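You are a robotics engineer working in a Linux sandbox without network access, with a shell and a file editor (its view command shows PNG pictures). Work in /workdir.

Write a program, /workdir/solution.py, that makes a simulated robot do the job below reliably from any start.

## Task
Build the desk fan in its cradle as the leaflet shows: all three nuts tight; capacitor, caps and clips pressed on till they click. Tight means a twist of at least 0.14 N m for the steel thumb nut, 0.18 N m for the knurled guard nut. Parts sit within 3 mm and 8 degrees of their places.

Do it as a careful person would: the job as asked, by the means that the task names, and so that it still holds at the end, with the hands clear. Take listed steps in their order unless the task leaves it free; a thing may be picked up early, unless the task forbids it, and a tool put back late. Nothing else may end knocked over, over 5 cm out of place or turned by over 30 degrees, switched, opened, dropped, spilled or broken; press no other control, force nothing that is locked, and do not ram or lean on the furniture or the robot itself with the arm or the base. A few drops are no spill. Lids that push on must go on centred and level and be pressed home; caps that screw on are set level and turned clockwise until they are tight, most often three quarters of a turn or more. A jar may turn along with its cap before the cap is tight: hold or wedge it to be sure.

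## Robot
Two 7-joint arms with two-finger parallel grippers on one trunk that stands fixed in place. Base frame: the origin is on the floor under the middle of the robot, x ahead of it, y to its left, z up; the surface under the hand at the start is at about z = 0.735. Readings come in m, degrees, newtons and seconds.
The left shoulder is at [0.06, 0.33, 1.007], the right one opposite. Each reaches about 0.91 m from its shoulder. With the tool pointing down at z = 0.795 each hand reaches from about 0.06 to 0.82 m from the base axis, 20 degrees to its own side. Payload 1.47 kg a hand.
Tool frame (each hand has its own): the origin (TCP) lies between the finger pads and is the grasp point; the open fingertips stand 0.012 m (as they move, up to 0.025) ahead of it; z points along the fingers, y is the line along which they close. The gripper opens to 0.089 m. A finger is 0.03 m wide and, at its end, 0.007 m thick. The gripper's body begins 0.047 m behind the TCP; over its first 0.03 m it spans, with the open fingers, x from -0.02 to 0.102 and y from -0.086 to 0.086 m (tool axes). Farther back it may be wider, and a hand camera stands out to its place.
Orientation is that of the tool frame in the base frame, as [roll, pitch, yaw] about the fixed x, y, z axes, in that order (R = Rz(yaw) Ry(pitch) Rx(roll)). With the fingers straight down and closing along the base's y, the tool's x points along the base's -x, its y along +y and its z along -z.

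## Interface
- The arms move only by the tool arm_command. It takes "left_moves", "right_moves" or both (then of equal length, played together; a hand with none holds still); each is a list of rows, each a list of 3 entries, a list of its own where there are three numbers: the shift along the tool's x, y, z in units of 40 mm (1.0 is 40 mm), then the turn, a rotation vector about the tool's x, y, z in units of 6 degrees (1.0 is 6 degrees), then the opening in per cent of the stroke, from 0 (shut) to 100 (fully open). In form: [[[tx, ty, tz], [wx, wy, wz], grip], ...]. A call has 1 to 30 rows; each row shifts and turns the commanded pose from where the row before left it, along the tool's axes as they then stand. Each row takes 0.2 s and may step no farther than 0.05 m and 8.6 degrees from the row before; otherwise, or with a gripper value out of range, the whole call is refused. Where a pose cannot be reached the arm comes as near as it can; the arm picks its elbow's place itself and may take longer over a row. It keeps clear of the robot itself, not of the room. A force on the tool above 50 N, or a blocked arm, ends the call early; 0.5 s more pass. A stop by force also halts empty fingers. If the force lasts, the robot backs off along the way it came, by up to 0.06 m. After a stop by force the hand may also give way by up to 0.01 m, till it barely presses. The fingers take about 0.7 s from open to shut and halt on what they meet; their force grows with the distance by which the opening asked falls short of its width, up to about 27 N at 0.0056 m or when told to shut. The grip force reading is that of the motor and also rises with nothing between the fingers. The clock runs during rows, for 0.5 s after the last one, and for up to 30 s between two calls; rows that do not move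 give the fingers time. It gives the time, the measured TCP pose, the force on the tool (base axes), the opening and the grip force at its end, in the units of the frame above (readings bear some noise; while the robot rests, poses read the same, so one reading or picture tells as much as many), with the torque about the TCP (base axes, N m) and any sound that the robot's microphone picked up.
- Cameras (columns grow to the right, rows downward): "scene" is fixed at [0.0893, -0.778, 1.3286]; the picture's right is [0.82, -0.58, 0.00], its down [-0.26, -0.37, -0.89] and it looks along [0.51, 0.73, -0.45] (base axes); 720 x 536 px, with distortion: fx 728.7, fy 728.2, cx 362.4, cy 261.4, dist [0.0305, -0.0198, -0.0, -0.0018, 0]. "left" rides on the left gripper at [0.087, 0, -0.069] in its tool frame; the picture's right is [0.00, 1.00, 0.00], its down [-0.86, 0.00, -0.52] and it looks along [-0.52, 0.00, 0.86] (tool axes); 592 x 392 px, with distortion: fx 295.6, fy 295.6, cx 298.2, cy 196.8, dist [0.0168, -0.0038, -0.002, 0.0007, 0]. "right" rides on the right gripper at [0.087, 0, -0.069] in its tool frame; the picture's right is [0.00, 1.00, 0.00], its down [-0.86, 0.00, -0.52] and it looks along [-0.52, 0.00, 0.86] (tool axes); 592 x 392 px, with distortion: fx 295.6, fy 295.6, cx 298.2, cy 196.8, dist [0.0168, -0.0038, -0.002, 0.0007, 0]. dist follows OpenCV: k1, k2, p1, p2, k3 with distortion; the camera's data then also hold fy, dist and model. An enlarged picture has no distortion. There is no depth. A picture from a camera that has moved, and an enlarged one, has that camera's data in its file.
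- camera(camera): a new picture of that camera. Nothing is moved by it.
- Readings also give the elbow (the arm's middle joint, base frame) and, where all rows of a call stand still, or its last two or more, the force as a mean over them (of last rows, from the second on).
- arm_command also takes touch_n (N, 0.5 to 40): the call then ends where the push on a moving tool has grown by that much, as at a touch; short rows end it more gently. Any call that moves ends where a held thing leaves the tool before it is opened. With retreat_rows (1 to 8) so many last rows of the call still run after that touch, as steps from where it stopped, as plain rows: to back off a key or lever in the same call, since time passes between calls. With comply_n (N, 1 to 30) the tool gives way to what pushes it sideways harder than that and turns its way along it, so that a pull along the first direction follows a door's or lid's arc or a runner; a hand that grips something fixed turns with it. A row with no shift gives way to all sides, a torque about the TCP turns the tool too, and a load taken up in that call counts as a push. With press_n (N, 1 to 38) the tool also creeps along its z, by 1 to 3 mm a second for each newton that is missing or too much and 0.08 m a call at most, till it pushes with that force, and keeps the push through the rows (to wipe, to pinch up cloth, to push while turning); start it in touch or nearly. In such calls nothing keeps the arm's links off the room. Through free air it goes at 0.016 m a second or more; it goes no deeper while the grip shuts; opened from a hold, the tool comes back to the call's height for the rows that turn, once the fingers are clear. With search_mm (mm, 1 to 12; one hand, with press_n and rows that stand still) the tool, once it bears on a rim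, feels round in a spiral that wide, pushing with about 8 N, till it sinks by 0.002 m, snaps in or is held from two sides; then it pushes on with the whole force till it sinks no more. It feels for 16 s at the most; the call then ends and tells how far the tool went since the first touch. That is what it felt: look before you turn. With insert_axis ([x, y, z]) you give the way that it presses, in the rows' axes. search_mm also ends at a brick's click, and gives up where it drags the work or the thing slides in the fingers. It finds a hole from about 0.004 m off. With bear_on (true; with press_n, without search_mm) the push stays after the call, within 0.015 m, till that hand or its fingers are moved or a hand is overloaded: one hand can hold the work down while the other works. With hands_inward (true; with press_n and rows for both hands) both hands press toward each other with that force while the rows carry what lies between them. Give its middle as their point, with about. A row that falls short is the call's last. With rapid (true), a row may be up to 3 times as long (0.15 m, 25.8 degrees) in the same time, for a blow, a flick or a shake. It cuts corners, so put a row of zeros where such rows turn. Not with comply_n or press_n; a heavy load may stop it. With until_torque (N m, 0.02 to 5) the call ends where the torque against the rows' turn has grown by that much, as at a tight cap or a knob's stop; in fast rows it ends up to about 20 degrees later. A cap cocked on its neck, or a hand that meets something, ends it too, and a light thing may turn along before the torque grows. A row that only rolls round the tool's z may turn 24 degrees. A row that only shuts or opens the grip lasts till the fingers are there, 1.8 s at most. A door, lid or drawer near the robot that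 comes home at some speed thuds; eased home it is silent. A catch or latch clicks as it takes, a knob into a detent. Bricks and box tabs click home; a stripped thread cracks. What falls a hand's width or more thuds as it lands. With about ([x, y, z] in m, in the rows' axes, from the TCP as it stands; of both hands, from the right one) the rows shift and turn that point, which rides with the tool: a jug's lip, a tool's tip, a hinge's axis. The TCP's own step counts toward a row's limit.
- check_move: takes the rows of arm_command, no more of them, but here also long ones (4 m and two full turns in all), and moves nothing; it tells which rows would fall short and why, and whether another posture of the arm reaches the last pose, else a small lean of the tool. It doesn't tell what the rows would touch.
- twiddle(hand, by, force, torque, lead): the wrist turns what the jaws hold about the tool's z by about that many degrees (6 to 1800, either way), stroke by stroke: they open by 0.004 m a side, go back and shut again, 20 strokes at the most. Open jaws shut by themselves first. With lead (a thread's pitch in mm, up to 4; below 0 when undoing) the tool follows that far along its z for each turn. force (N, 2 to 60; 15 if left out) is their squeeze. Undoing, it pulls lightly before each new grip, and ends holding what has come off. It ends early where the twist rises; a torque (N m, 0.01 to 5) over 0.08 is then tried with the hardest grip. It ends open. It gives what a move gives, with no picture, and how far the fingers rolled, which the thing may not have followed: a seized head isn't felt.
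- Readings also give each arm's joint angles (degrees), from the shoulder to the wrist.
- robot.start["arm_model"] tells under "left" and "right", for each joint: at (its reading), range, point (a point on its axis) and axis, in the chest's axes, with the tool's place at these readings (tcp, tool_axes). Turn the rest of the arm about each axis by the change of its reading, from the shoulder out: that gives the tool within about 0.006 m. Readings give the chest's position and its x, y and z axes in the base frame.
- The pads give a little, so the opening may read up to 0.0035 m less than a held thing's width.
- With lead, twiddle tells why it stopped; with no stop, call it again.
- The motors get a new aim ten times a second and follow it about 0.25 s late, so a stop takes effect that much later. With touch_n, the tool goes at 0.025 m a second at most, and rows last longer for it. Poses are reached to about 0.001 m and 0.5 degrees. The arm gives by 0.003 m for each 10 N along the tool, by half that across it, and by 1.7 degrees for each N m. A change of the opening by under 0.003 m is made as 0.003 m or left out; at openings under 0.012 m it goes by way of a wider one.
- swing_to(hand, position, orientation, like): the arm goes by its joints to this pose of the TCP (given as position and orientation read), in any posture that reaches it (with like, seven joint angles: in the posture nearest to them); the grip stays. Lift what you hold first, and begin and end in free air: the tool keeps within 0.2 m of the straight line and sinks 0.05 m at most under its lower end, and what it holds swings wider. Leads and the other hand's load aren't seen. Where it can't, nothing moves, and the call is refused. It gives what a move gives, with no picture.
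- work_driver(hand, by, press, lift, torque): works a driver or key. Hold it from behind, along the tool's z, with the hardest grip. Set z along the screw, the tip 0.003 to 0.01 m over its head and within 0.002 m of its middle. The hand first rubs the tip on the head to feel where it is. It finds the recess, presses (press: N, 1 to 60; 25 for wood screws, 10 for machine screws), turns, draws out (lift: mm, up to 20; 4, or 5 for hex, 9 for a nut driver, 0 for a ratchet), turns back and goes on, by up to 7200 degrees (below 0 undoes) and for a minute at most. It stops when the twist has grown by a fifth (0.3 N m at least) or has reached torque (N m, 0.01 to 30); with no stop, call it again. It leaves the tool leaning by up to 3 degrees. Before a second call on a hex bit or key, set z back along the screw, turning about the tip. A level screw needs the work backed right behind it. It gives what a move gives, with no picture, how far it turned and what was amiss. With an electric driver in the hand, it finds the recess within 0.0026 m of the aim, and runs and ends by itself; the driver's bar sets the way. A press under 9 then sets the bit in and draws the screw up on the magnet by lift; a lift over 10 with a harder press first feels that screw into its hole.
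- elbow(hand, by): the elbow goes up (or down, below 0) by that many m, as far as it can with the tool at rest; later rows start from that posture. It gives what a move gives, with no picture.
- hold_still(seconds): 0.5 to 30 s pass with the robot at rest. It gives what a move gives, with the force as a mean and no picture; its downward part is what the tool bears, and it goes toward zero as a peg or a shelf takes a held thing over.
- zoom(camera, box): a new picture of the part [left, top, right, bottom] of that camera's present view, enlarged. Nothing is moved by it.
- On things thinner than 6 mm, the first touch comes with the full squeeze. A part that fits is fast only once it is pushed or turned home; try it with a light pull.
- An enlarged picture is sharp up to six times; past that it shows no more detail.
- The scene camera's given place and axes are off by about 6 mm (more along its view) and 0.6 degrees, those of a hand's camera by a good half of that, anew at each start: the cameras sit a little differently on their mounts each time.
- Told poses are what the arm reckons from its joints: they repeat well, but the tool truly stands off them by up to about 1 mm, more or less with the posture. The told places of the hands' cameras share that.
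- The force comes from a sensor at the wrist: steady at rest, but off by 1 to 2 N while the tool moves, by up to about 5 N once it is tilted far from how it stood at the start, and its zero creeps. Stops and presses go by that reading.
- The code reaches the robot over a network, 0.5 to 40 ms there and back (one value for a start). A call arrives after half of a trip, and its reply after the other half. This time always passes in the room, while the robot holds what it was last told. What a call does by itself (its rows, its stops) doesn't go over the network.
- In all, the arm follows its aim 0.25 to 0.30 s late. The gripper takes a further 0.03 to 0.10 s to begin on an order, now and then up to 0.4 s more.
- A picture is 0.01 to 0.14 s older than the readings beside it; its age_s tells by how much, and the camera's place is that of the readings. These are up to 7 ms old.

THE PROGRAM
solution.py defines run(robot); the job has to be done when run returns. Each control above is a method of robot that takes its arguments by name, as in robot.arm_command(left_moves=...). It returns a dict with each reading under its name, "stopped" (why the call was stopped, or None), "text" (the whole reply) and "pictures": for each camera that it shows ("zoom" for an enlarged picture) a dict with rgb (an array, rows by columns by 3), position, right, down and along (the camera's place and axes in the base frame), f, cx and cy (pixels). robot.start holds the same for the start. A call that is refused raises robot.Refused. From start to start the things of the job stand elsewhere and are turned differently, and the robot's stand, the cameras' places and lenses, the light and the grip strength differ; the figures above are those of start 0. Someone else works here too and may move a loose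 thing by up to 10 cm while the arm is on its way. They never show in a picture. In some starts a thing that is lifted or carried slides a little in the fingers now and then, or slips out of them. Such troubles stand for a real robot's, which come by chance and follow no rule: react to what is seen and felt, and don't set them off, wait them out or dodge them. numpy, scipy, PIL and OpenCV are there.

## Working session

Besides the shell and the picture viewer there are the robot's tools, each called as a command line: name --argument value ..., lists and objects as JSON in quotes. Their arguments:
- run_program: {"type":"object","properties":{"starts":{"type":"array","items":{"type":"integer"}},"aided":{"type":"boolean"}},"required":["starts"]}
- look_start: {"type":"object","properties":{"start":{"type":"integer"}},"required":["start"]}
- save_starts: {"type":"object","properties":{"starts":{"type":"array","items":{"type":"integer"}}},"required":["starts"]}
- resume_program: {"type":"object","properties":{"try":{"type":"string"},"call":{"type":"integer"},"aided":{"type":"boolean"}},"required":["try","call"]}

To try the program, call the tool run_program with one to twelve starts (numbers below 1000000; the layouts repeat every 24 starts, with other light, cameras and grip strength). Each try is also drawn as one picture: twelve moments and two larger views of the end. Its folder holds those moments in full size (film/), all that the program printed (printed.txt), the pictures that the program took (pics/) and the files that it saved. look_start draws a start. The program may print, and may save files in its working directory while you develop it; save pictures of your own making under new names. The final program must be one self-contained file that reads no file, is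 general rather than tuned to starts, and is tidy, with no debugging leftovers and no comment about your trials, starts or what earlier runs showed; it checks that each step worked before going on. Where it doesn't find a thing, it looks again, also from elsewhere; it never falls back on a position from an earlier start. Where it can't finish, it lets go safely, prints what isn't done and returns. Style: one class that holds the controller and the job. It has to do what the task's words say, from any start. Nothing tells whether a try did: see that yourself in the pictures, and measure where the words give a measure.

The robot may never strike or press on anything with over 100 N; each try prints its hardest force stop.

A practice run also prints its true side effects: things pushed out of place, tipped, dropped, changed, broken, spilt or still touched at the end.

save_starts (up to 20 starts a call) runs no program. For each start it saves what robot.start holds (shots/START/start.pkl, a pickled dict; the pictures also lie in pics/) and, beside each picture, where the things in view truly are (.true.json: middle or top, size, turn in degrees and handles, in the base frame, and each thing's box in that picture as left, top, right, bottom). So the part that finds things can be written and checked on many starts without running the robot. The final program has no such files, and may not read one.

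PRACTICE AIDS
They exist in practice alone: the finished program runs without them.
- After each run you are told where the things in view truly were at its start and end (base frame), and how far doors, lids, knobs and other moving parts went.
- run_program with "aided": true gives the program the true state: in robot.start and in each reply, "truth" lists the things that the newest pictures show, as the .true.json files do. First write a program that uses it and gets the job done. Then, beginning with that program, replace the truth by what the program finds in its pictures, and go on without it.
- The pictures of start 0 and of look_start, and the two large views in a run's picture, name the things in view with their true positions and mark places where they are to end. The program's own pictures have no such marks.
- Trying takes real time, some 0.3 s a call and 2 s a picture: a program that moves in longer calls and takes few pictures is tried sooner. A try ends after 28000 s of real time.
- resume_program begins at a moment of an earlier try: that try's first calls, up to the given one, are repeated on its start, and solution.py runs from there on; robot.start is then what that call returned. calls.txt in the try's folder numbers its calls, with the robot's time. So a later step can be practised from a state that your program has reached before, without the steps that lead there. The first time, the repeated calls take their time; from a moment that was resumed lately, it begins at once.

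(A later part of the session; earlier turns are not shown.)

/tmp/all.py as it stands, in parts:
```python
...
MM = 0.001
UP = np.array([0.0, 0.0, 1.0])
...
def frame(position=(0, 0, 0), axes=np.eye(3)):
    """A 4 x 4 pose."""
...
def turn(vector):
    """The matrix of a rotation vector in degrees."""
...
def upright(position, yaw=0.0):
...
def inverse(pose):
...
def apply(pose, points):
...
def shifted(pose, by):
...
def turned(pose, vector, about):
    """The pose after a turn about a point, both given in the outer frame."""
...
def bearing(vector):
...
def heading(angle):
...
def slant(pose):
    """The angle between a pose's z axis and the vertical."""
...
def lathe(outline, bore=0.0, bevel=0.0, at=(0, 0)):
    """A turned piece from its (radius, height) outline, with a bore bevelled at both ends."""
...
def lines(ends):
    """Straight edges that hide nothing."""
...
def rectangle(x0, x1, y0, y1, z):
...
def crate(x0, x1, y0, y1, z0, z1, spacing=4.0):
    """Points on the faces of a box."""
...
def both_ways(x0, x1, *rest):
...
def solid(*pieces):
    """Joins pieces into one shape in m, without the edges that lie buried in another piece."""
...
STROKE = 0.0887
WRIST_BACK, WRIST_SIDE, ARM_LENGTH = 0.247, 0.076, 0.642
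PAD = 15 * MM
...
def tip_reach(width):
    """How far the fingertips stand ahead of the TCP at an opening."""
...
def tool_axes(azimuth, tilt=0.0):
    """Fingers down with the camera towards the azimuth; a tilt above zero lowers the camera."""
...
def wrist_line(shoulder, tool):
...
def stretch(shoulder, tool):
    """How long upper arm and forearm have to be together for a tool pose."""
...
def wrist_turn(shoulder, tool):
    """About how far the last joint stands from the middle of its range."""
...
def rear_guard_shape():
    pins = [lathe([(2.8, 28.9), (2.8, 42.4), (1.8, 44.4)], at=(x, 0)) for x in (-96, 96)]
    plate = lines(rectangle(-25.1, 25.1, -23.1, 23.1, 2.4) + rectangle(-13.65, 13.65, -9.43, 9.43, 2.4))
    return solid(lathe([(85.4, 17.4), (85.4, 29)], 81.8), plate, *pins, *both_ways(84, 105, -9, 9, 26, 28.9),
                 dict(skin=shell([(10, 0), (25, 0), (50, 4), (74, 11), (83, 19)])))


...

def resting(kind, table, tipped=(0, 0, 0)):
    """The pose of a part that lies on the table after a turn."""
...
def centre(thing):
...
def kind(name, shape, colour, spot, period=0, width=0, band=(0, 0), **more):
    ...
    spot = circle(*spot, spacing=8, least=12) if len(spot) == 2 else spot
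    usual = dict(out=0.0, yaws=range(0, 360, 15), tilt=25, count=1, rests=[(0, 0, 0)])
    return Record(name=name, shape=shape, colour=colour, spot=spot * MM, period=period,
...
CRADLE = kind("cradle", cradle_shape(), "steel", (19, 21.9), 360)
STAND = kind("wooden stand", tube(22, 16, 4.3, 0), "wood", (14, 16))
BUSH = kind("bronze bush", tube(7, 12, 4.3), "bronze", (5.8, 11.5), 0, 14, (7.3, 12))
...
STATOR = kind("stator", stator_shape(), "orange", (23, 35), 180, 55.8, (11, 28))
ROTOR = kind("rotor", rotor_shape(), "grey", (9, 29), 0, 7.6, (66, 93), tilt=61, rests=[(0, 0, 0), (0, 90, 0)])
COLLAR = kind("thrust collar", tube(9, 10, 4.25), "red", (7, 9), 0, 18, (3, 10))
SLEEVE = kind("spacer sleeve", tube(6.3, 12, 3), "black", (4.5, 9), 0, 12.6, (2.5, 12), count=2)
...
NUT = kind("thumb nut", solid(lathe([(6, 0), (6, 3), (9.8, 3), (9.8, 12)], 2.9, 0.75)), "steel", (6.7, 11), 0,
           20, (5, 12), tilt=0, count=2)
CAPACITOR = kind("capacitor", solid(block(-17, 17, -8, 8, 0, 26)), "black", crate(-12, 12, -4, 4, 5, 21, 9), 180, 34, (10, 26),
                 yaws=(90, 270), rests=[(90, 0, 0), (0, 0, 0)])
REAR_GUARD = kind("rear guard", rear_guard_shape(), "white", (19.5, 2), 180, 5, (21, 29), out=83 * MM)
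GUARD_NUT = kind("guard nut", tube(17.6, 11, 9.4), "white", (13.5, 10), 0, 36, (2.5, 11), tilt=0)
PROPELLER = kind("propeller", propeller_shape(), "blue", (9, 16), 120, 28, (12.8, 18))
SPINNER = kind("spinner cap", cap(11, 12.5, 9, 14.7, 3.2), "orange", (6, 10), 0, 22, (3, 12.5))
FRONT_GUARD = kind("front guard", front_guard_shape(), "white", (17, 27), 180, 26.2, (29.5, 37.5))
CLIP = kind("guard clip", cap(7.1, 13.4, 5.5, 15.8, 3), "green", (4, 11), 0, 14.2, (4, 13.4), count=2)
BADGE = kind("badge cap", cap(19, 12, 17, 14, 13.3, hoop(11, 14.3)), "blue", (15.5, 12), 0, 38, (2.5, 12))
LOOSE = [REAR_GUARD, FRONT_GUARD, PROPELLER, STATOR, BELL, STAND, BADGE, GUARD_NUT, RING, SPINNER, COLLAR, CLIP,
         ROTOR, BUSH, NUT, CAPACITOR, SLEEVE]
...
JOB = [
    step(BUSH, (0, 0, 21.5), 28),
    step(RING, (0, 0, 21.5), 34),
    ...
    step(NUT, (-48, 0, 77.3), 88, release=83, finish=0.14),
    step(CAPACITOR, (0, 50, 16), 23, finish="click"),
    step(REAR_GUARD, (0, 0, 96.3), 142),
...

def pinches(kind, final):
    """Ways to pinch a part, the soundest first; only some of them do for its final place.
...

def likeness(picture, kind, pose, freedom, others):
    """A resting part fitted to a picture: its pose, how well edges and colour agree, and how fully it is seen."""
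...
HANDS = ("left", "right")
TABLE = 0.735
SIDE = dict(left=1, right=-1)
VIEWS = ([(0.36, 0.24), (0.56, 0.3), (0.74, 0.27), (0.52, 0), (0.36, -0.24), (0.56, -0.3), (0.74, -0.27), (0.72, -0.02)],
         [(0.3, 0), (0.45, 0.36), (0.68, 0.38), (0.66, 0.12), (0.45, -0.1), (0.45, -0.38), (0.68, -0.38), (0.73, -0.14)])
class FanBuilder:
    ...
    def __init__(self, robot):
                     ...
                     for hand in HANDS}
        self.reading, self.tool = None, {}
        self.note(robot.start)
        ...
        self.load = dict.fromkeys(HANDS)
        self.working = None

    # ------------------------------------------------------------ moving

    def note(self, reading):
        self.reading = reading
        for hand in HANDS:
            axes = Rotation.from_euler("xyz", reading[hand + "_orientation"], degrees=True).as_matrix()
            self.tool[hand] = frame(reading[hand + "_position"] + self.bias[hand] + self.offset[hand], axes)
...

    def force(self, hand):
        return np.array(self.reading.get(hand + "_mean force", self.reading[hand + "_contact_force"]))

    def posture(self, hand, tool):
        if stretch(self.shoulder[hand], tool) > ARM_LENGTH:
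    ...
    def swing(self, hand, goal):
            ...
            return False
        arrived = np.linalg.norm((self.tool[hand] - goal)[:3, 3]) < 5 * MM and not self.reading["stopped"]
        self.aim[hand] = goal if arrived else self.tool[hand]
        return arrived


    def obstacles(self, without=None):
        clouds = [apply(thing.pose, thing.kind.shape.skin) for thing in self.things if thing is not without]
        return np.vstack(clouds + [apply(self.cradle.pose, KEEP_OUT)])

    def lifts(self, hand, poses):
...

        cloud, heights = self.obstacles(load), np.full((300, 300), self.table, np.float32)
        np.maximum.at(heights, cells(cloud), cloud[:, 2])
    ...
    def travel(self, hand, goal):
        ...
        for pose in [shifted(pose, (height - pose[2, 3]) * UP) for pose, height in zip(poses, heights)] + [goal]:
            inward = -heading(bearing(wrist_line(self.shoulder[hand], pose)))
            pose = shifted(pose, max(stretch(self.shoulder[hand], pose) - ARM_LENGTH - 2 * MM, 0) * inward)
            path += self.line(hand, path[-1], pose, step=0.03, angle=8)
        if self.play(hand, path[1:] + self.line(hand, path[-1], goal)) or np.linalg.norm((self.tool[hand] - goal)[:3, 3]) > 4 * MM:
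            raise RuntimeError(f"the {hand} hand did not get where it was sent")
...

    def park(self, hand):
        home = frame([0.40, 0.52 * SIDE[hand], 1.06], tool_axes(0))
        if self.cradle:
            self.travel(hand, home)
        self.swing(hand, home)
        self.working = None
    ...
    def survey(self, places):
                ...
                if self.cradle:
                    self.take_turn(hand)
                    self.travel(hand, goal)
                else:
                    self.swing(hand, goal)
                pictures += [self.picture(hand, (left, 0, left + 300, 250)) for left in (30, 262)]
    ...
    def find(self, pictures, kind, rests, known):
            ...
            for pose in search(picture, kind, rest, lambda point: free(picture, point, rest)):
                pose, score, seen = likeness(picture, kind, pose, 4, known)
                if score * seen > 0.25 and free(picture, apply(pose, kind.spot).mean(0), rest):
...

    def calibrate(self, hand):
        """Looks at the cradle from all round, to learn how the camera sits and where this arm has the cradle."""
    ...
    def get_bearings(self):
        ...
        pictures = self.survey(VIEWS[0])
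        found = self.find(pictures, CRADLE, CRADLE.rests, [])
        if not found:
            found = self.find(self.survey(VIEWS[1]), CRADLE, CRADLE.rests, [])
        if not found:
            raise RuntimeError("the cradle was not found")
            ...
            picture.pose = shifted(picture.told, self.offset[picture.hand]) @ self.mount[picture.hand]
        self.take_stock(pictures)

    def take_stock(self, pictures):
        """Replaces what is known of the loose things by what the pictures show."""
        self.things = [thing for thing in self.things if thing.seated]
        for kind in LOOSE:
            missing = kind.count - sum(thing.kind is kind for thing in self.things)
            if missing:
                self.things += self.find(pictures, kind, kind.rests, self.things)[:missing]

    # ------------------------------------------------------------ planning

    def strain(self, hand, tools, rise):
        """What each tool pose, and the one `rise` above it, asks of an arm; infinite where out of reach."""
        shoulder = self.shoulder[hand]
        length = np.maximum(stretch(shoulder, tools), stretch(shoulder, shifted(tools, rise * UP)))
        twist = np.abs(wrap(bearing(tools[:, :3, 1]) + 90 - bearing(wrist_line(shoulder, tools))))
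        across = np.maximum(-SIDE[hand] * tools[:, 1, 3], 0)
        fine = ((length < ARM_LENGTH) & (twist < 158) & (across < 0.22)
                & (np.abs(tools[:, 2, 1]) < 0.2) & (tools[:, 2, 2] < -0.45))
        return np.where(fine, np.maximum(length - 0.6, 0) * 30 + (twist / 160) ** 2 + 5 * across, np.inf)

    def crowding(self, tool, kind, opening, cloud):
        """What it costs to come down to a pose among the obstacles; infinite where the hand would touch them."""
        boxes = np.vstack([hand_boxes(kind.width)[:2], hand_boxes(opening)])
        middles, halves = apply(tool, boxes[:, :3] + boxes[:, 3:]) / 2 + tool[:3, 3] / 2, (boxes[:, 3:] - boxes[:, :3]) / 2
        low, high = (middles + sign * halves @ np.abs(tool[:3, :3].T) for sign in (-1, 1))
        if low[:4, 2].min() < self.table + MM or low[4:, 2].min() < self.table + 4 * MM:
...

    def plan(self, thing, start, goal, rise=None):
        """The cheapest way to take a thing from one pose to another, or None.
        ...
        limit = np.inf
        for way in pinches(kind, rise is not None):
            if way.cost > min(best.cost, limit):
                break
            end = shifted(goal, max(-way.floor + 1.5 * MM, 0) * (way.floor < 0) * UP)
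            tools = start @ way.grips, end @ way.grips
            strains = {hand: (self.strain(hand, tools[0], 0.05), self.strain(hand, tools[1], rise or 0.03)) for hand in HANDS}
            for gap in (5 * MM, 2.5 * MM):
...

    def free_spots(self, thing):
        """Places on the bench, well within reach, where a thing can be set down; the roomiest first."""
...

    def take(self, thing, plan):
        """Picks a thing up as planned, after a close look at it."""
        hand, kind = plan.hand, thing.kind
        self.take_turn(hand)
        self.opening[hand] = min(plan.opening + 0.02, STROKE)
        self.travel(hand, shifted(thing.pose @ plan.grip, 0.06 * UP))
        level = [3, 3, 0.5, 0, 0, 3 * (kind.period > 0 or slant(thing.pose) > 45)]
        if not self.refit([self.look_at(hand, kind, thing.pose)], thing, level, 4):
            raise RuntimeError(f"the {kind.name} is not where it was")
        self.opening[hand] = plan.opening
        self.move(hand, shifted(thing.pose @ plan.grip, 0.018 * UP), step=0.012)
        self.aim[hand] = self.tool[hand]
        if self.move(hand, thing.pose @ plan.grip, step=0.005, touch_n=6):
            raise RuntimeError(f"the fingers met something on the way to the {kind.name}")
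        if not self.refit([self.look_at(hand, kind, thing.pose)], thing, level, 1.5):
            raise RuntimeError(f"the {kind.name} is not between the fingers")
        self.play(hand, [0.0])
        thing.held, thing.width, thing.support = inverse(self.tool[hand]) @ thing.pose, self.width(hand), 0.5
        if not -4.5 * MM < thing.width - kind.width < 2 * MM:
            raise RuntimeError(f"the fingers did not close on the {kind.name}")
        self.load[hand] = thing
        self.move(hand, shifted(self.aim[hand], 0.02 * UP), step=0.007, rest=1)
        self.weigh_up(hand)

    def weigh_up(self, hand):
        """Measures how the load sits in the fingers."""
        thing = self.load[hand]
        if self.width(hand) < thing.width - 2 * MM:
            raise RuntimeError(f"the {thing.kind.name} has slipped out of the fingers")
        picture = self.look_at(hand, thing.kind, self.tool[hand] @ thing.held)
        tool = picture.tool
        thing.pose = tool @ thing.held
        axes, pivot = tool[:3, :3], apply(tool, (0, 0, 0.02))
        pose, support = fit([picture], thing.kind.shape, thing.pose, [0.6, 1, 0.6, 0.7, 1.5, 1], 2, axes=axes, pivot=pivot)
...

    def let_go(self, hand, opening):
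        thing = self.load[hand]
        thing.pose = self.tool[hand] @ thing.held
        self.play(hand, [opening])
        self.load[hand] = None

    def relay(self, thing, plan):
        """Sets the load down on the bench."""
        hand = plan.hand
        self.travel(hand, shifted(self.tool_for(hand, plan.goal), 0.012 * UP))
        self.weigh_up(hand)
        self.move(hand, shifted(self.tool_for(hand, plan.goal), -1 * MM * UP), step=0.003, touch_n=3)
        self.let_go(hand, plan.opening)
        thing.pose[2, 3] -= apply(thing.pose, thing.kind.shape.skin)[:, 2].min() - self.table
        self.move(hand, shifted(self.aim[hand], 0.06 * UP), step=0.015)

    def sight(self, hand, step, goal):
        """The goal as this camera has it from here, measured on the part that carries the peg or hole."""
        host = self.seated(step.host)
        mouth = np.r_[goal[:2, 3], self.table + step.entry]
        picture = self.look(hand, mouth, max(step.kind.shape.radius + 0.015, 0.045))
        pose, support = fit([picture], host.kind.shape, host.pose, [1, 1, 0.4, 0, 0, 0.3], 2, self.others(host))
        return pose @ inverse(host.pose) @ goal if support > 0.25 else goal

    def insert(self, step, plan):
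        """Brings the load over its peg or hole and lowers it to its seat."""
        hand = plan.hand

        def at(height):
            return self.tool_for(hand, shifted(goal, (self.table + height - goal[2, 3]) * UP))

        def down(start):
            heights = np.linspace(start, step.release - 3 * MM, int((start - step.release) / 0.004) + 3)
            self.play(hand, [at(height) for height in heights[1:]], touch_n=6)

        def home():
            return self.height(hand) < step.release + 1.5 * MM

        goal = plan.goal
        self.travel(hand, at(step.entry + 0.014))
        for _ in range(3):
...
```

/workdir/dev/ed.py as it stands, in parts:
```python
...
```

```bash
cd /workdir; python3 - <<'E'
exec(open('dev/ed.py').read())
# ---------------- parts
sub('d','''    pins = [lathe([(2.8, 28.9), (2.8, 42.4), (1.8, 44.4)], at=(x, 0)) for x in (-96, 96)]
    plate = lines(rectangle(-25.1, 25.1, -23.1, 23.1, 2.4) + rectangle(-13.65, 13.65, -9.43, 9.43, 2.4))
    return solid(lathe([(85.4, 17.4), (85.4, 29)], 81.8), plate, *pins, *both_ways(84, 105, -9, 9, 26, 28.9),
''','''    pins = [lathe([(2.8, 28.9), (2.8, 42.4), (1.8, 44.4)], at=(x, 0)) for x in (-96, 96)]
    plate = lines(rectangle(-25.1, 25.1, -23.1, 23.1, 2.4) + rectangle(-13.65, 13.65, -9.43, 9.43, 2.4))
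    return solid(lathe([(85.4, 17.4), (85.4, 29)], 81.8), plate, *pins, *both_ways(84, 105, -9, 9, 26, 28.9),
''')
sub('d','20, (5, 12), tilt=0, count=2)','20, (5, 12), tilt=12, count=2)')
sub('d','36, (2.5, 11), tilt=0)','36, (2.5, 11), tilt=12)')
sub('d','rests=[(0, 0, 0), (0, 90, 0)])','rests=[STANDING, LYING])')
sub('d','rests=[(90, 0, 0), (0, 0, 0)])','rests=[(90, 0, 0), STANDING])')
sub('d','count=1, rests=[(0, 0, 0)])','count=1, rests=[STANDING])')
sub('d','def resting(kind, table, tipped=(0, 0, 0)):','STANDING, LYING, UPSIDE_DOWN = (0, 0, 0), (0, 90, 0), (0, 180, 0)\n\n\ndef resting(kind, table, tipped):')
cut('d','    step(CAPACITOR,',']\n\nBOARD','''    step(CAPACITOR, (0, 50, 16), 23, release=19, finish="click"),
    step(REAR_GUARD, (0, 0, 96), 142),
    step(GUARD_NUT, (0, 0, 98.5), 142, release=107, finish=0.18),
    step(PROPELLER, (0, 0, 113), 142, yaw=180, host=ROTOR),
    step(SPINNER, (0, 0, 131.7), 142, host=PROPELLER, release=134.5, finish="click"),
    step(FRONT_GUARD, (0, 0, 125.3), 150, host=REAR_GUARD, release=126),
    step(CLIP, (96, 0, 128), 141, host=REAR_GUARD, release=131, finish="click"),
    step(CLIP, (-96, 0, 128), 141, host=REAR_GUARD, release=131, finish="click"),
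    step(BADGE, (0, 0, 153.3), 164, host=FRONT_GUARD, release=157, finish="click"),
''')
cut('d','def pinches(',None,'''def upended(kind):
    """The half turn that puts a part's band upside down in its own place."""
    return turned(np.eye(4), UPSIDE_DOWN, kind.band.mean() * UP)


def tumbles(kind):
    """The ways in which a part may lie after a fall."""
    if kind in (NUT, SPINNER, CLIP, BADGE):
        return [STANDING, LYING, UPSIDE_DOWN]
    return [STANDING, LYING] if kind in (BUSH, COLLAR, SLEEVE) else kind.rests


def pinches(kind, final, upside_down):
    """Ways to pinch a part, the soundest first; only some of them do for its final place.

    Each has the tool's poses in the part's frame, one for each side that it may come from.
    """
    ways, spins = [], np.array([upright((0, 0, 0), yaw) for yaw in kind.yaws])
    spins = upended(kind) @ spins if upside_down else spins
    floors = [kind.band[0]] + ([] if final or kind.band[0] > 0.011 else [1.5 * MM, -4 * MM, -9 * MM])
    offsets = (0, -4, 4, -8, 8, -12, 12)
    for tilt, offset, floor, out in product(range(-96, 97, 12), offsets, floors, {kind.out, -kind.out}):
        if final and (upside_down or abs(tilt) > kind.tilt):
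            continue
        axes, tip = tool_axes(0, tilt), tip_reach(kind.width)
        grip = frame((offset * MM, out, floor + PAD * abs(axes[2, 0])) - tip * axes[:, 2], axes)
        line = apply(inverse(grip), np.outer(np.arange(max(floor, 0), kind.band[1], 0.5 * MM), UP))
        contact = np.sum((np.abs(line[:, 0]) < PAD - 3.5 * MM) & (line[:, 2] < tip)) / 2
        if contact >= 3:
            cost = abs(tilt) / 12 + abs(offset) / 6 + 8 / contact + max(-floor / MM, 0) + (floor != floors[0])
            ways.append(Record(cost=cost, tilt=tilt, offset=offset, floor=floor, grips=spins @ grip))
    return sorted(ways, key=lambda way: way.cost)


''')
# ---------------- vision
cut('e','def likeness(',None,'''def likeness(picture, kind, pose, others):
    """A resting part fitted to a picture: its pose, how well edges and colour agree, and how fully it is seen."""
    pose, support = fit([picture], kind.shape, pose, [3, 3, 0.7, 0, 0, 3], 2, others)
    seen = len(outline(picture, kind.shape, pose, others)[0]) / len(outline(picture, kind.shape, pose, clip=False)[0])
    return pose, support * colour_share([picture], kind, pose, others), min(seen / 0.8, 1)


def agreement(pictures, thing, others):
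    """How well a thing agrees with all of the pictures that should show it; its old score counts as one."""
    spot = apply(thing.pose, thing.kind.spot)
    views = [likeness(picture, thing.kind, thing.pose, others)[1:] for picture in pictures
             if in_view(picture, spot, others).mean() > 0.6]
    return (thing.score / 2 + sum(score * seen for score, seen in views)) / (0.5 + sum(seen for _, seen in views))


def lettering(pictures, pose, others):
    """How much more than a blank face the capacitor's top face shows, or zero where it is not seen."""
    face, contrasts = apply(pose, crate(-11, 11, -1.5, 1.5, 26, 26, 0.5) * MM), []
    for picture in pictures:
        sight = picture.pose[:3, 3] - face.mean(0)
        if sight @ pose[:3, 2] > 0.3 * np.linalg.norm(sight) and in_view(picture, face, others).all():
            tone = sample(picture.tone, project(picture, face)[None])[0].mean(1)
            contrasts.append(np.percentile(tone, 90) - np.percentile(tone, 20))
    return np.median(contrasts) - 9 if contrasts else 0.0


''')
# ---------------- control
sub('f','''        self.working = None

    # ------------------------------------------------------------ moving''','''        self.working, self.errand = None, None
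        self.dropped, self.phantoms = [], []

    # ------------------------------------------------------------ moving''')
sub('f','self.reading, self.tool = None, {}','self.reading, self.tool, self.clicked = None, {}, False')
sub('f','''        self.reading = reading
''','''        self.reading = reading
        self.clicked |= any(sound in str(reading.get("heard")) for sound in ("snap", "click"))
''')
cut('f','    def force(self','    def posture','')
sub('f','''        return arrived


    def obstacles(self, without=None):
        clouds = [apply(thing.pose, thing.kind.shape.skin) for thing in self.things if thing is not without]
''','''        return arrived

    def obstacles(self, scene, without):
        clouds = [apply(thing.pose, thing.kind.shape.skin) for thing in scene if thing is not without]
''')
sub('f','self.obstacles(load)','self.obstacles(self.things, load)')
cut('f','        if self.play(hand, path[1:]','    def park','''        stopped = self.play(hand, path[1:] + self.line(hand, path[-1], goal))
        if not stopped and self.off(hand, goal) > 4 * MM:
            self.raise_elbow(hand)
            stopped = self.move(hand, goal, step=0.02)
        if stopped or self.off(hand, goal) > 6 * MM:
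            raise RuntimeError(f"the {hand} hand did not get where it was sent")

    def off(self, hand, goal):
        return np.linalg.norm((self.tool[hand] - goal)[:3, 3])

    def rise(self, hand, by, step=0.015):
        return self.move(hand, shifted(self.aim[hand], by * UP), step=step, rest=1)

    def raise_elbow(self, hand):
        """Gives an arm its elbow-up posture back, well above everything."""
        high = shifted(self.aim[hand], (self.lifts(hand, [self.aim[hand]])[0] + 0.04) * UP)
        high = self.within_reach(hand, high, ARM_LENGTH - 0.01)
        if self.posture(hand, high) is not None:
            self.move(hand, high)
            self.swing(hand, high)

    def within_reach(self, hand, tool, length):
        """The pose, drawn towards the shoulder till the arm is no longer than `length`."""
        inward = -heading(bearing(wrist_line(self.shoulder[hand], tool)))
        return shifted(tool, max(stretch(self.shoulder[hand], tool) - length, 0) * inward)

    def take_turn(self, hand):
        """Parks the other hand, and makes this one ready."""
        if self.working not in (None, hand):
            self.park(self.working)
        self.working = hand
        if abs(self.reading[hand + "_joint angles"][2]) > 15:
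            self.raise_elbow(hand)

''')
sub('f','''            inward = -heading(bearing(wrist_line(self.shoulder[hand], pose)))
            pose = shifted(pose, max(stretch(self.shoulder[hand], pose) - ARM_LENGTH - 2 * MM, 0) * inward)
            path += self.line(hand, path[-1], pose, step=0.03, angle=8)''','''            path += self.line(hand, path[-1], self.within_reach(hand, pose, ARM_LENGTH + 2 * MM), step=0.03, angle=8)''')
sub('f','np.linalg.norm((self.tool[hand] - goal)[:3, 3]) < 5 * MM and','self.off(hand, goal) < 5 * MM and')
sub('f','''        if self.cradle:
            self.travel(hand, home)''','''        if self.cradle:
            self.opening[hand] = STROKE
            self.travel(hand, home)''')
# ---------------- looking
sub('g','''                    self.take_turn(hand)
                    self.travel(hand, goal)
                else:''','''                    self.take_turn(hand)
                    self.opening[hand] = STROKE
                    self.travel(hand, goal)
                else:''')
cut('g','                pose, score, seen = likeness','    def calibrate','''                pose, score, seen = likeness(picture, kind, pose, known)
                if score * seen > 0.25 and free(picture, apply(pose, kind.spot).mean(0), rest):
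                    sightings.append(Record(kind=kind, pose=pose, score=score * seen, seated=False, ready=False))
        sightings = sorted(sightings, key=lambda thing: -thing.score)[:14]
        for thing in sightings:
            misleading = sum(np.linalg.norm(place - centre(thing)) < 0.008 for place in self.phantoms)
            thing.score = agreement(pictures, thing, known) * 0.7 ** misleading
        found = []
        for thing in sorted(sightings, key=lambda thing: -thing.score):
            if all(np.linalg.norm(centre(other) - centre(thing)) > 1.3 * kind.shape.radius for other in found):
                found.append(thing)
        return found

''')
sub('g','''        found = self.find(pictures, CRADLE, CRADLE.rests, [])
        if not found:
            found = self.find(self.survey(VIEWS[1]), CRADLE, CRADLE.rests, [])
''','''        rests = [resting(CRADLE, self.table, STANDING)]
        found = self.find(pictures, CRADLE, rests, []) or self.find(self.survey(VIEWS[1]), CRADLE, rests, [])
''')
cut('g','        self.take_stock(pictures)\n',None,'''        self.take_stock(pictures)

    def missing(self, kind):
        return kind.count - sum(thing.kind is kind for thing in self.things)

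    def take_stock(self, pictures):
        """Forgets the loose things that have gone from their places, and looks for all that are missing."""
        self.things = [thing for thing in self.things
                       if thing.seated or agreement(pictures, thing, self.others(thing)) > 0.23]
        for views in (None, VIEWS[1]):
            wanted = [kind for kind in LOOSE if self.missing(kind) and not (views and kind is STAND)]
            if views and wanted:
                pictures = pictures + self.survey(views)
            for kind in wanted:
                rests = [resting(kind, self.table, rest) for rest in kind.rests]
                if kind.name in self.dropped:
                    rests = [resting(kind, self.table + height, rest) for height in (0, BOARD[5]) for rest in tumbles(kind)]
                for thing in self.find(pictures, kind, rests, self.things)[:self.missing(kind)]:
                    self.read_label(pictures, thing)
                    self.things.append(thing)

    def read_label(self, pictures, thing):
        """Tells the capacitor's top from its bottom by the lettering."""
        if thing.kind is CAPACITOR:
            poses = thing.pose, thing.pose @ turned(np.eye(4), UPSIDE_DOWN, CAPACITOR.shape.middle)
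            thing.pose = max(poses, key=lambda pose: lettering(pictures, pose, self.others(thing)))
''')
# ---------------- planning
cut('h','    def plan(self','        clouds = [','''    def plan(self, thing, start, goal, scene, rise=None):
        """The cheapest way to take a thing from one pose to another among the things of a scene, or None.

        With `rise` the goal is its final place, which it has to enter from that much higher.
        """
        kind, cloud, best = thing.kind, self.obstacles(scene, thing), Record(cost=np.inf)
''')
sub('h','pinches(kind, rise is not None)','pinches(kind, rise is not None, slant(start) > 135)')
sub('h','end = shifted(goal, max(-way.floor + 1.5 * MM, 0) * (way.floor < 0) * UP)\n            tools = start @ way.grips, end @ way.grips','end = shifted(goal, (1.5 * MM - way.floor) * (way.floor < 0 and slant(goal) < 45) * UP)\n            tools = start @ way.grips, end @ way.grips')
sub('h','self.strain(hand, tools[0], 0.05)','self.strain(hand, tools[0], HOVER)')
sub('f','TABLE = 0.735\n','TABLE = 0.735\nHOVER, CLEARANCE = 0.055, 0.014\n')
cut('h','    def free_spots',None,'''    def plan_step(self, step, thing, start, scene):
        goal = shifted(self.cradle.pose @ step.seat, (step.release - step.seat[2, 3]) * UP)
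        return self.plan(thing, start, goal, scene, step.entry - step.release + CLEARANCE)

    def free_spots(self, thing):
        """Places well within reach, and clear of the finished fan, where a thing can be set down; the best first."""
        fan = Record(kind=REAR_GUARD, pose=self.cradle.pose)
        tree = cKDTree(self.obstacles(self.things + [fan], thing)[:, :2])
        spots = np.array(list(product(np.arange(0.34, 0.64, 0.02), np.arange(-0.34, 0.35, 0.02))))
        room = np.minimum(tree.query(spots)[0] - thing.kind.shape.radius, 0.06)
        merit = room - 0.05 * np.linalg.norm(spots - (0.48, thing.pose[1, 3] / 2), axis=1)
        return [np.r_[spots[k], 0] for k in np.argsort(-merit)[:24:8] if room[k] > 0.005]

    def plan_relay(self, step, thing, scene):
        """A way to set a thing down where it can be taken to its seat, or else where it can be stood up."""
        kind, spots = thing.kind, self.free_spots(thing)
        if not self.plan(thing, thing.pose, thing.pose, self.things):
            return None
        ways_up = [LYING] if kind is ROTOR else [STANDING] * (slant(thing.pose) < 135)
        ways_up += [rest for rest in tumbles(kind) if 90 in rest and kind is not ROTOR and slant(thing.pose) > 45]
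        for way_up, spot, yaw in product(ways_up, spots, (90, 0, 180, 270, 45, 135, 225, 315)):
            if way_up is STANDING and yaw >= (180 if kind.period else 91) or not kind.period and way_up is STANDING and yaw < 90:
                continue
            rest = upright(spot, yaw) @ resting(kind, self.table, way_up)
            rest = shifted(rest, (spot - apply(rest, kind.shape.middle)) * (1, 1, 0))
            if way_up is STANDING or kind is ROTOR:
                onward = self.plan_step(step, thing, rest, scene)
            else:
                onward = self.plan(thing, rest, upright(spot + self.table * UP, yaw), self.things)
            plan = onward and self.plan(thing, thing.pose, rest, self.things)
            if plan:
                return plan
        return None

    def part_for(self, step, scene):
        """The loose part for a step; of two, the one that lies on the side of its seat."""
        side = self.cradle.pose[:2, :2] @ step.seat[:2, 3]
        loose = [thing for thing in scene if thing.kind is step.kind and not thing.seated]
        return max(loose, key=lambda thing: thing.pose[:2, 3] @ side, default=None)

    def steps_left(self):
        return JOB[sum(thing.seated for thing in self.things if thing is not self.cradle):]

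    def foresee(self):
        """Each step that is left, with its part and with the things as they will stand by then."""
        scene = self.things
        for step in self.steps_left():
            thing = self.part_for(step, scene)
            if thing:
                yield step, thing, scene
            scene = [other for other in scene if other is not thing]
            scene.append(Record(kind=step.kind, pose=self.cradle.pose @ step.seat, seated=True))
''')
# ---------------- job
cut('i','    def take(self','    def weigh_up','''    def take(self, thing, plan):
        """Picks a thing up as planned, after a close look at it."""
        hand, kind = plan.hand, thing.kind
        self.take_turn(hand)
        self.opening[hand] = min(plan.opening + 0.02, STROKE)
        self.travel(hand, shifted(thing.pose @ plan.grip, HOVER * UP))
        self.errand = thing
        level = [3, 3, 0.5, 0, 0, 3 * (kind.period > 0 or 45 < slant(thing.pose) < 135)]
        if not self.refit([self.look_at(hand, kind, thing.pose)], thing, level, 4):
            self.phantoms.append(centre(thing))
            raise RuntimeError(f"the {kind.name} is not where it was")
        self.opening[hand] = plan.opening
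        self.move(hand, shifted(thing.pose @ plan.grip, 0.018 * UP), step=0.012)
        self.aim[hand] = self.tool[hand]
        if self.move(hand, thing.pose @ plan.grip, step=0.005, touch_n=6):
            self.dropped.append(kind.name)
            raise RuntimeError(f"the fingers met something on the way to the {kind.name}")
        if not self.refit([self.look_at(hand, kind, thing.pose)], thing, level, 1.5):
            raise RuntimeError(f"the {kind.name} is not between the fingers")
        self.play(hand, [0.0])
        thing.held, thing.width, thing.support = inverse(self.tool[hand]) @ thing.pose, self.width(hand), 0.5
        if not -4.5 * MM < thing.width - kind.width < 2 * MM:
            self.dropped.append(kind.name)
            self.play(hand, [plan.opening])
            raise RuntimeError(f"the fingers did not close on the {kind.name}")
        self.load[hand] = thing
        self.rise(hand, 0.02, step=0.007)
        self.weigh_up(hand)

    def holding(self, hand):
        return self.load[hand] is not None and self.width(hand) > self.load[hand].width - 2 * MM

''')
sub('i','''        if self.width(hand) < thing.width - 2 * MM:
''','''        if not self.holding(hand):
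''')
cut('i','    def let_go',None,'''    def let_go(self, hand, opening):
        thing = self.load[hand]
        if not self.holding(hand):
            raise RuntimeError(f"the {thing.kind.name} has slipped out of the fingers")
        thing.pose = self.tool[hand] @ thing.held
        self.play(hand, [opening])
        self.load[hand] = None

    def set_down(self, hand, goal, opening):
        """Sets the load down on the bench."""
        thing = self.load[hand]
        self.travel(hand, shifted(self.tool_for(hand, goal), 0.014 * UP))
        self.weigh_up(hand)
        self.move(hand, shifted(self.tool_for(hand, goal), -1 * MM * UP), step=0.003, touch_n=3)
        self.let_go(hand, opening)
        thing.pose = shifted(goal, (centre(thing) - apply(goal, thing.kind.shape.middle)) * (1, 1, 0))
        thing.pose[2, 3] -= apply(thing.pose, thing.kind.shape.skin)[:, 2].min() - self.table
        self.rise(hand, HOVER)
        picture = self.look_at(hand, thing.kind, thing.pose)
        if not self.refit([picture], thing, [3, 3, 0.5, 0, 0, 3], 3):
            self.dropped.append(thing.kind.name)
            raise RuntimeError(f"the {thing.kind.name} did not stay as it was set down")
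        self.read_label([picture], thing)
        self.errand = None

    def sight(self, hand, step):
        """How the part that carries the peg or hole stands off its due place, as this camera has it from here."""
        host = self.seated(step.host)
        mouth = apply(self.cradle.pose, np.r_[step.seat[:2, 3], step.entry])
        picture = self.look(hand, mouth, max(step.kind.shape.radius + 0.015, 0.05))
        play = [1, 1, 0] if host.kind is ROTOR else [0, 0, 0.3 if host is self.cradle else 1.5]
        pose, support = fit([picture], host.kind.shape, host.pose, [1, 1, 0.4] + play, 3, self.others(host),
                            pivot=host.pose[:3, 3])
        return pose @ inverse(host.pose) if support > 0.25 else np.eye(4)

    def insert(self, step, plan):
        """Brings the load over its peg or hole and lowers it to its seat."""
        hand, drift = plan.hand, np.eye(4)

        def at(height):
            place = apply(drift, np.r_[plan.goal[:2, 3], self.table + height])
            return self.tool_for(hand, frame(place, turn(bearing(drift[:3, 0]) * UP) @ plan.goal[:3, :3]))

        def home():
            return self.height(hand) < step.release + 1.5 * MM

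        self.travel(hand, at(step.entry + CLEARANCE))
        self.clicked = False
        for _ in range(3):
            self.weigh_up(hand)
            drift = self.sight(hand, step)
            self.move(hand, at(step.entry + 0.011))
            if not self.move(hand, at(step.entry + 4 * MM), step=2 * MM, touch_n=5):
                self.aim[hand] = self.tool[hand]
                heights = np.linspace(step.entry + 4 * MM, step.release - 3 * MM, int((step.entry - step.release) / 0.004) + 4)
                self.play(hand, [at(height) for height in heights[1:]], touch_n=6)
            if not home() and self.holding(hand):
                self.press(hand, 8, search_mm=3)
            if home():
                return
            self.rise(hand, step.entry + CLEARANCE - self.height(hand), step=0.008)
        raise RuntimeError(f"the {step.kind.name} would not go home")

    def press(self, hand, force, rows=2, **options):
        """Presses straight down."""
        self.play(hand, [self.aim[hand]] * rows, press_n=force, insert_axis=(-self.aim[hand][2, :3]).tolist(), **options)

    def click_home(self, step, hand):
        for force in (10, 15, 20, 26, 32):
            if not self.clicked and self.holding(hand):
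                self.press(hand, force, rows=5)
        if not self.clicked:
            raise RuntimeError(f"the {step.kind.name} did not click")

    def screw(self, step, hand):
        """Turns a nut down in strokes of the wrist that keep the fingers' links off the rotor's shaft.

        The pads slip on a nut not far above its due torque, so the last strokes ask for less and less of a margin.
        """
        kind, seat, shoulder = step.kind, self.cradle.pose @ step.seat, self.shoulder[hand]
        tips = seat[:3, 3] + kind.band[0] * UP
        grips = [frame(tips + tip_reach(kind.width) * UP, seat[:3, :3] @ tool_axes(side)) for side in (0, 180)]
        middle = min(grips, key=lambda grip: abs(wrist_turn(shoulder, grip)))
        leaning = np.degrees(max(stretch(shoulder, middle) - ARM_LENGTH + 0.01, 0) / WRIST_BACK)
        middle = turned(middle, leaning * heading(bearing(wrist_line(shoulder, middle)) - 90), tips)
        opening = kind.width + 5 * MM

        def stroke(start, end, pace):
            return [middle @ upright((0, 0, 0), angle) for angle in np.linspace(start, end, int(abs(end - start) / pace) + 2)]

        def angle():
            return bearing((inverse(middle) @ self.aim[hand])[:3, 0])

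        def regrip():
            self.play(hand, [opening] + stroke(angle(), -65, 23)[1:] + [0.0])
            if self.width(hand) < kind.width - 4.5 * MM:
                raise RuntimeError(f"the {kind.name} is not on its thread")

        self.play(hand, [opening] + self.line(hand, self.aim[hand], middle, step=0.005))
        self.load[hand] = None
        self.aim[hand] = shifted(self.aim[hand], (self.tool[hand] - self.aim[hand])[:3, 3] / 2)
        for _ in range(32):
            regrip()
            if self.play(hand, stroke(-65, 65, 23)[1:], until_torque=0.11):
                for margin in (1.4, 1.3, 1.2, 1.1):
                    regrip()
                    if self.play(hand, stroke(-65, 35, 4)[1:], until_torque=margin * step.finish):
                        return self.play(hand, [opening] + stroke(angle(), 0, 23)[1:])
        raise RuntimeError(f"the {kind.name} does not get tight")

    # ------------------------------------------------------------ the job

    def lay_out(self):
        """Moves the parts that could not be taken to their seats when their turn comes, while there is still room."""
        for step, thing, scene in self.foresee():
            for _ in range(4):
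                thing.ready = thing.ready or self.plan_step(step, thing, thing.pose, scene) is not None
                plan = None if thing.ready else self.plan_relay(step, thing, scene)
                if plan is None:
                    break
                self.take(thing, plan)
                self.set_down(plan.hand, plan.goal, plan.opening)

    def make_room(self, thing):
        """Moves the part that lies nearest to a thing out of its way."""
        tree = cKDTree(apply(thing.pose, thing.kind.shape.skin))
        near = [(tree.query(apply(other.pose, other.kind.shape.skin))[0].min(), step, other, scene)
                for step, other, scene in self.foresee() if other is not thing]
        for _, step, other, scene in sorted(near, key=lambda entry: entry[0])[:3]:
            plan = self.plan_relay(step, other, scene)
            if plan:
                self.take(other, plan)
                return self.set_down(plan.hand, plan.goal, plan.opening)
        raise RuntimeError(f"there is no room to take the {thing.kind.name}")

    def fit_part(self, step):
        """Takes a step's part to its seat, makes it fast, and looks whether it sits there."""
        kind = step.kind
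        for _ in range(3):
            self.lay_out()
            thing = self.part_for(step, self.things)
            if thing is None:
                raise RuntimeError(f"the {kind.name} was not found")
            plan = self.plan_step(step, thing, thing.pose, self.things)
            if plan:
                break
            if not thing.ready:
                self.make_room(thing)
            thing.ready = False
        else:
            raise RuntimeError(f"there is no way to take the {kind.name} to its seat")
        hand = plan.hand
        self.take(thing, plan)
        self.insert(step, plan)
        if step.finish == "click":
            self.click_home(step, hand)
        if step.finish in (None, "click"):
            self.let_go(hand, plan.opening)
        else:
            self.screw(step, hand)
        self.rise(hand, 0.05)
        seat = shifted(plan.goal, (step.seat[2, 3] - step.release) * UP)
        thing.pose = seat
        self.refit([self.look_at(hand, kind, seat)], thing, [0.6, 0.6, 3, 2, 2, 2], 3, pivot=seat[:3, 3])
        thing.pose, thing.seated, self.errand = seat, True, None

    def empty_hand(self):
        """Sets down what the working hand still holds, and lifts the hand clear."""
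        hand = self.working
        if hand is None:
            return
        thing = self.load[hand]
        if thing and not self.holding(hand):
            self.dropped.append(thing.kind.name)
            self.load[hand] = None
        self.rise(hand, 0.05)
        if self.load[hand]:
            thing.pose = self.tool[hand] @ thing.held
            foot = np.r_[centre(thing)[:2], apply(thing.pose, thing.kind.shape.skin)[:, 2].min() - self.table]
            goals = [shifted(thing.pose, spot - foot) for spot in self.free_spots(thing)]
            goal = min(goals, key=lambda goal: self.strain(hand, self.tool_for(hand, goal)[None], HOVER)[0])
            self.set_down(hand, goal, thing.kind.width + 0.01)

    def recover(self):
        """After a setback: empties the hand and looks where everything is now."""
        self.empty_hand()
        self.things = [thing for thing in self.things if thing is not self.errand]
        self.errand = None
        self.take_stock(self.survey(VIEWS[0]))

    def persist(self, step):
        """Does a step, with new tries after setbacks."""
        for attempt in range(5):
            try:
                if attempt:
                    self.recover()
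                return self.fit_part(step)
            except RuntimeError as setback:
                print(f"Setback: {setback}.")
        raise RuntimeError(f"the {step.kind.name} could not be fitted")

    def build(self):
        try:
            self.get_bearings()
            for step in JOB:
                self.persist(step)
            print("The fan is built.")
        except (RuntimeError, self.robot.Refused) as failure:
            print(f"Stopped: {failure}. Not fitted:", ", ".join(step.kind.name for step in self.steps_left()))
        try:
            self.empty_hand()
            if self.working:
                self.park(self.working)
        except (RuntimeError, self.robot.Refused) as failure:
            print(f"The hand could not be parked: {failure}.")


def run(robot):
    FanBuilder(robot).build()
''')
sub('d','if kind in (NUT, SPINNER, CLIP, BADGE):','if any(kind is other for other in (NUT, SPINNER, CLIP, BADGE)):')
sub('d','return [STANDING, LYING] if kind in (BUSH, COLLAR, SLEEVE) else kind.rests','return [STANDING, LYING] if any(kind is other for other in (BUSH, COLLAR, SLEEVE)) else kind.rests')
E
cat > /tmp/c6.py <<'E'
exec(open('/workdir/dev/lib.py').read())
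for s in (4,5,7,8,10,11,16,23):
    b=fake(s); t=[t for t in b.things if t.kind is CAPACITOR][0]; P=survey(s); out=[]
    for p in P:
        if in_view(p,apply(t.pose,CAPACITOR.spot)).mean()<.9: continue
        T=fit([p],CAPACITOR.shape,t.pose,[6,6,.5,0,0,3],6)[0]
        out.append([round(float(lettering([p],X,[]))) for X in (T,T@turned(np.eye(4),UPSIDE_DOWN,CAPACITOR.shape.middle))])
    print(s,out)
E
OMP_NUM_THREADS=1 python3 /tmp/c6.py
```

```text
4 [[0, 0], [0, 0], [0, 0], [0, 0]]
5 [[0, 0], [-6, 0], [0, 0]]
7 [[0, -7], [0, 0], [0, 0], [8, 0], [0, 0], [0, 0]]
8 [[15, 0], [0, 0], [0, 0], [0, -8]]
10 [[0, -7], [0, 0], [0, 0], [0, 0]]
11 [[0, 0], [0, 0]]
16 [[0, 0], [0, 0], [-7, 0]]
23 [[0, 0], [0, 0]]
```

```bash
cd /workdir; grep -h "calibrate" runs/01[0-4]*/log.txt | grep -v fit | cut -c1-150; grep -h "refit \(stator\|end bell\|rotor\|oil\)" runs/01[0-4]*/log.txt | sed 's/np.float64//g; s/  */ /g' | cut -c1-140 | head -24; cat dev/fit_parts.py | head -30
```

```text
  calibrate 28s left [639.4  44.3 734.3] 90.14 [-1.3  0.7  0.7] [-0.01, 0.26, -0.11]
  calibrate 19s right [640.3  43.8 736.7] 90.40 [-0.8 -0.7  1.2] [0.16, 0.11, 0.0]
  calibrate 37s left [639.5  44.2 734.1] 90.09 [-1.2  0.6  0.9] [-0.02, 0.21, -0.06]
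  calibrate 18s right [640.2  43.7 736.9] 90.40 [-0.7 -0.4  1.3] [0.2, 0.11, 0.0]
 fit10 refit oil wick ring sup 0.59 col 1.00 d [-0.7 0.5 0.1] [-0. 0. -0.] at [-64.4 99.2 0.2] slant 0.00
 fit11 refit oil wick ring sup 0.55 col 1.00 d [0.1 0. 0.4] [-0. 0. -0.] at [-64.4 99.1 0.6] slant 0.00
 fit14 refit oil wick ring sup 0.57 col 1.00 d [0.2 0.3 0.9] [-1.4 -0.1 -0. ] at [ 0.3 -0.2 22.9] slant 1.41
 fit15 refit stator sup 0.49 col 1.00 d [ 0.5 -0.8 0.6] [-0. -0. -0.3] at [-198.3 230.8 1.2] slant 0.00
 fit16 refit stator sup 0.29 col 0.50 d [-0. -0.1 0.2] [-0. 0. -0.] at [-198.4 230.9 1.4] slant 0.00
 fit7 refit oil wick ring sup 0.60 col 1.00 d [-0.6 0.6 0.1] [-0. 0. -0.] at [-64.3 99. 0.2] slant 0.00
 fit8 refit oil wick ring sup 0.52 col 1.00 d [-0.3 -0.2 0. ] [-0. 0. -0.] at [-64.5 99.3 0.2] slant 0.00
 fit12 refit oil wick ring sup 0.58 col 1.00 d [0.2 0.3 0.7] [-1.2 0.1 0. ] at [ 0.3 -0.2 22.7] slant 1.16
 fit13 refit stator sup 0.49 col 1.00 d [ 0.5 -1. 0.5] [-0. -0. -0.3] at [-198.4 230.8 1.1] slant 0.00
 fit14 refit stator sup 0.06 col 0.00 d [ 0.4 -0.4 -0. ] [-0. 0. 0.1] at [-198.9 230.4 1.1] slant 0.00
 fit15 refit stator sup 0.51 col 1.00 d [0.4 0.1 1.1] [-0. 0. -0.1] at [-227.7 278.2 1.2] slant 0.00
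 fit16 refit stator sup 0.56 col 1.00 d [ 0.2 -0.1 0.4] [ 0. -0. 0.] at [-227.7 278. 1.6] slant 0.00
 fit20 refit stator sup 0.14 col 0.47 d [-0. 0. -0.6] [-0.6 -0.6 0.1] at [ 0. 0. 32.4] slant 0.86
 fit21 refit rotor sup 0.44 col 1.00 d [-0.2 -0.6 0. ] [-0. -0. 0.] at [ 53.1 -61.1 -0.1] slant 0.00
 fit22 refit rotor sup 0.49 col 1.00 d [ 0.2 0.2 -0.1] [ 0. 0. -0.] at [ 53.2 -61.3 -0.2] slant 0.00
 fit26 refit rotor sup 0.11 col 0.32 d [ 0. 0. -2.1] [1.4 0.4 0. ] at [ 0. -0. 20.9] slant 1.48
 fit11 refit oil wick ring sup 0.59 col 1.00 d [-0.9 0.1 0.1] [-0. 0. -0.] at [-64.6 99.4 0.2] slant 0.00
 fit12 refit oil wick ring sup 0.51 col 1.00 d [0.1 0. 0.1] [-0. 0. -0.] at [-64.5 99.4 0.3] slant 0.00
 fit16 refit oil wick ring sup 0.59 col 1.00 d [-0.2 0.2 1. ] [-1.1 -0.9 0. ] at [ 0.2 0.2 23. ] slant 1.46
 fit17 refit stator sup 0.52 col 1.00 d [-0.2 -0.6 0.9] [-0. -0. -0.3] at [-198.7 230.7 1.4] slant 0.00
 fit18 refit stator sup 0.53 col 1.00 d [-0. 0.4 0.3] [-0. -0. -0.1] at [-198.3 230.8 1.7] slant 0.00
 fit22 refit stator sup 0.52 col 1.00 d [0.3 0.2 0.7] [-0.1 0.1 0. ] at [ 0.2 -0.3 33.7] slant 0.14
 fit23 refit rotor sup 0.46 col 1.00 d [-0.3 -1.2 0. ] [-0. -0. 0.] at [ 53.4 -61. -0.2] slant 0.00
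 fit24 refit rotor sup 0.49 col 1.00 d [-0.2 0.1 -0.1] [ 0. 0. -0.] at [ 53.5 -60.8 -0.3] slant 0.00
exec(open('/workdir/dev/off.py').read())
CAM={'l':[0.02,-1.13,-3.76,.24,.18,.17],'r':[-4.0,1.68,-2.71,-.37,.06,.14]}; OFF={'l':0.9,'r':-1.0}
def part(name,files,X,Y,yaw,fn,sched=(10,8,6,4,3,2,2,1.5),fix=(),**dims):
    V=[load(f) for p in files for f in sorted(glob.glob(f'/workdir/runs/006_start1/{p}.png'))]
    def build(x):
        g=type('o',(),x)
        return solid(*fn(g)),upright(np.array([g.X,g.Y,g.Z])*MM,g.yaw),{v['name']:[CAM[v['hand']][i]+x.get(f'v{k}_{i}',0) for i in range(6)] for k,v in enumerate(V)}
    x=dict(X=X+OFF[V[0]['hand']],Y=Y,Z=735,yaw=yaw,**dims); sig={k:1.5 for k in x}
    for k in range(len(V)):
        for i in range(3): x[f'v{k}_{i}']=0.; sig[f'v{k}_{i}']=0.3
    for k in fix: sig[k]=0
    x=dimfit(V,build,x,{k:(2 if k in('X','Y','Z','yaw') and k not in fix else 0) for k in x},sched=(16,12,9,6,4))
    x=dimfit(V,build,x,sig,sched=sched,draw=name); print(name,end=': '); show(x,'v')
tube=lambda g:[lathe([(g.r,0),(g.r,g.h)],g.b,g.c)]
cap=lambda g:[lathe([(g.r,0),(g.r,g.h1),(g.r2,g.h)])]
sel=sys.argv[1:]
def want(n): return not sel or n in sel
if want('small'):
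    part('ring',['oil*'],581,149,0,tube,r=17,h=8,b=10.5,c=.7,fix=['yaw','h'])
    part('bush',['bronze*'],375,213,0,tube,r=7,h=12,b=4.3,c=.8,fix=['yaw','h'])
    part('collar',['thrust*'],382,70,0,tube,r=9,h=10,b=4.3,c=.8,fix=['yaw','h'])
    part('sleeve',['spacer*'],513,116,0,tube,r=6.5,h=12,b=3,c=.8,fix=['yaw','h'])
    part('nut',['steel*'],486,48,0,lambda g:[lathe([(g.r,g.z0),(g.r,g.h)],g.b,g.c)],r=9.7,z0=2,h=12,b=2.7,c=.8,fix=['yaw','Z'])
    part('gnut',['knurl*'],502,168,0,tube,r=17.5,h=11,b=9.3,c=.8,fix=['yaw','h'])
    part('spinner',['spinner*','motor_rotor*'],714,157,0,cap,r=11,h1=12,r2=8.5,h=15,fix=['yaw','Z'])
if want('stator'):
    part('stator',['motor_stator*'],491,-73,168,lambda g:[lathe([(g.cr,0),(g.cr,g.z0),(g.r,g.z0),(g.r,g.z1),(g.cr,g.z1),(g.cr,g.h-2),(g.tr,g.h)],g.b),
      *[lathe([(g.er,g.z0),(g.er,g.z1)],g.eb,g.ec,at=(s*48,0)) for s in(-1,1)],block(26,44,-g.w,g.w,g.z0,g.z1),block(-44,-26,-g.w,g.w,g.z0,g.z1)],cr=26,z0=6,r=28,z1=30,h=36,tr=24,b=19,er=8.5,eb=3,ec=.8,w=7,fix=['Z'])
if want('bell'):
    part('bell',['motor_end*'],437,-208,-47,lambda g:[lathe([(g.r,0),(g.r,g.t),(g.nr,g.t),(g.nr,g.f0),(g.fr,g.f0),(g.fr,g.f1),(g.tr,g.f1),(g.tr,g.h-1.5),(g.tr2,g.h)],g.b,.5),
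```

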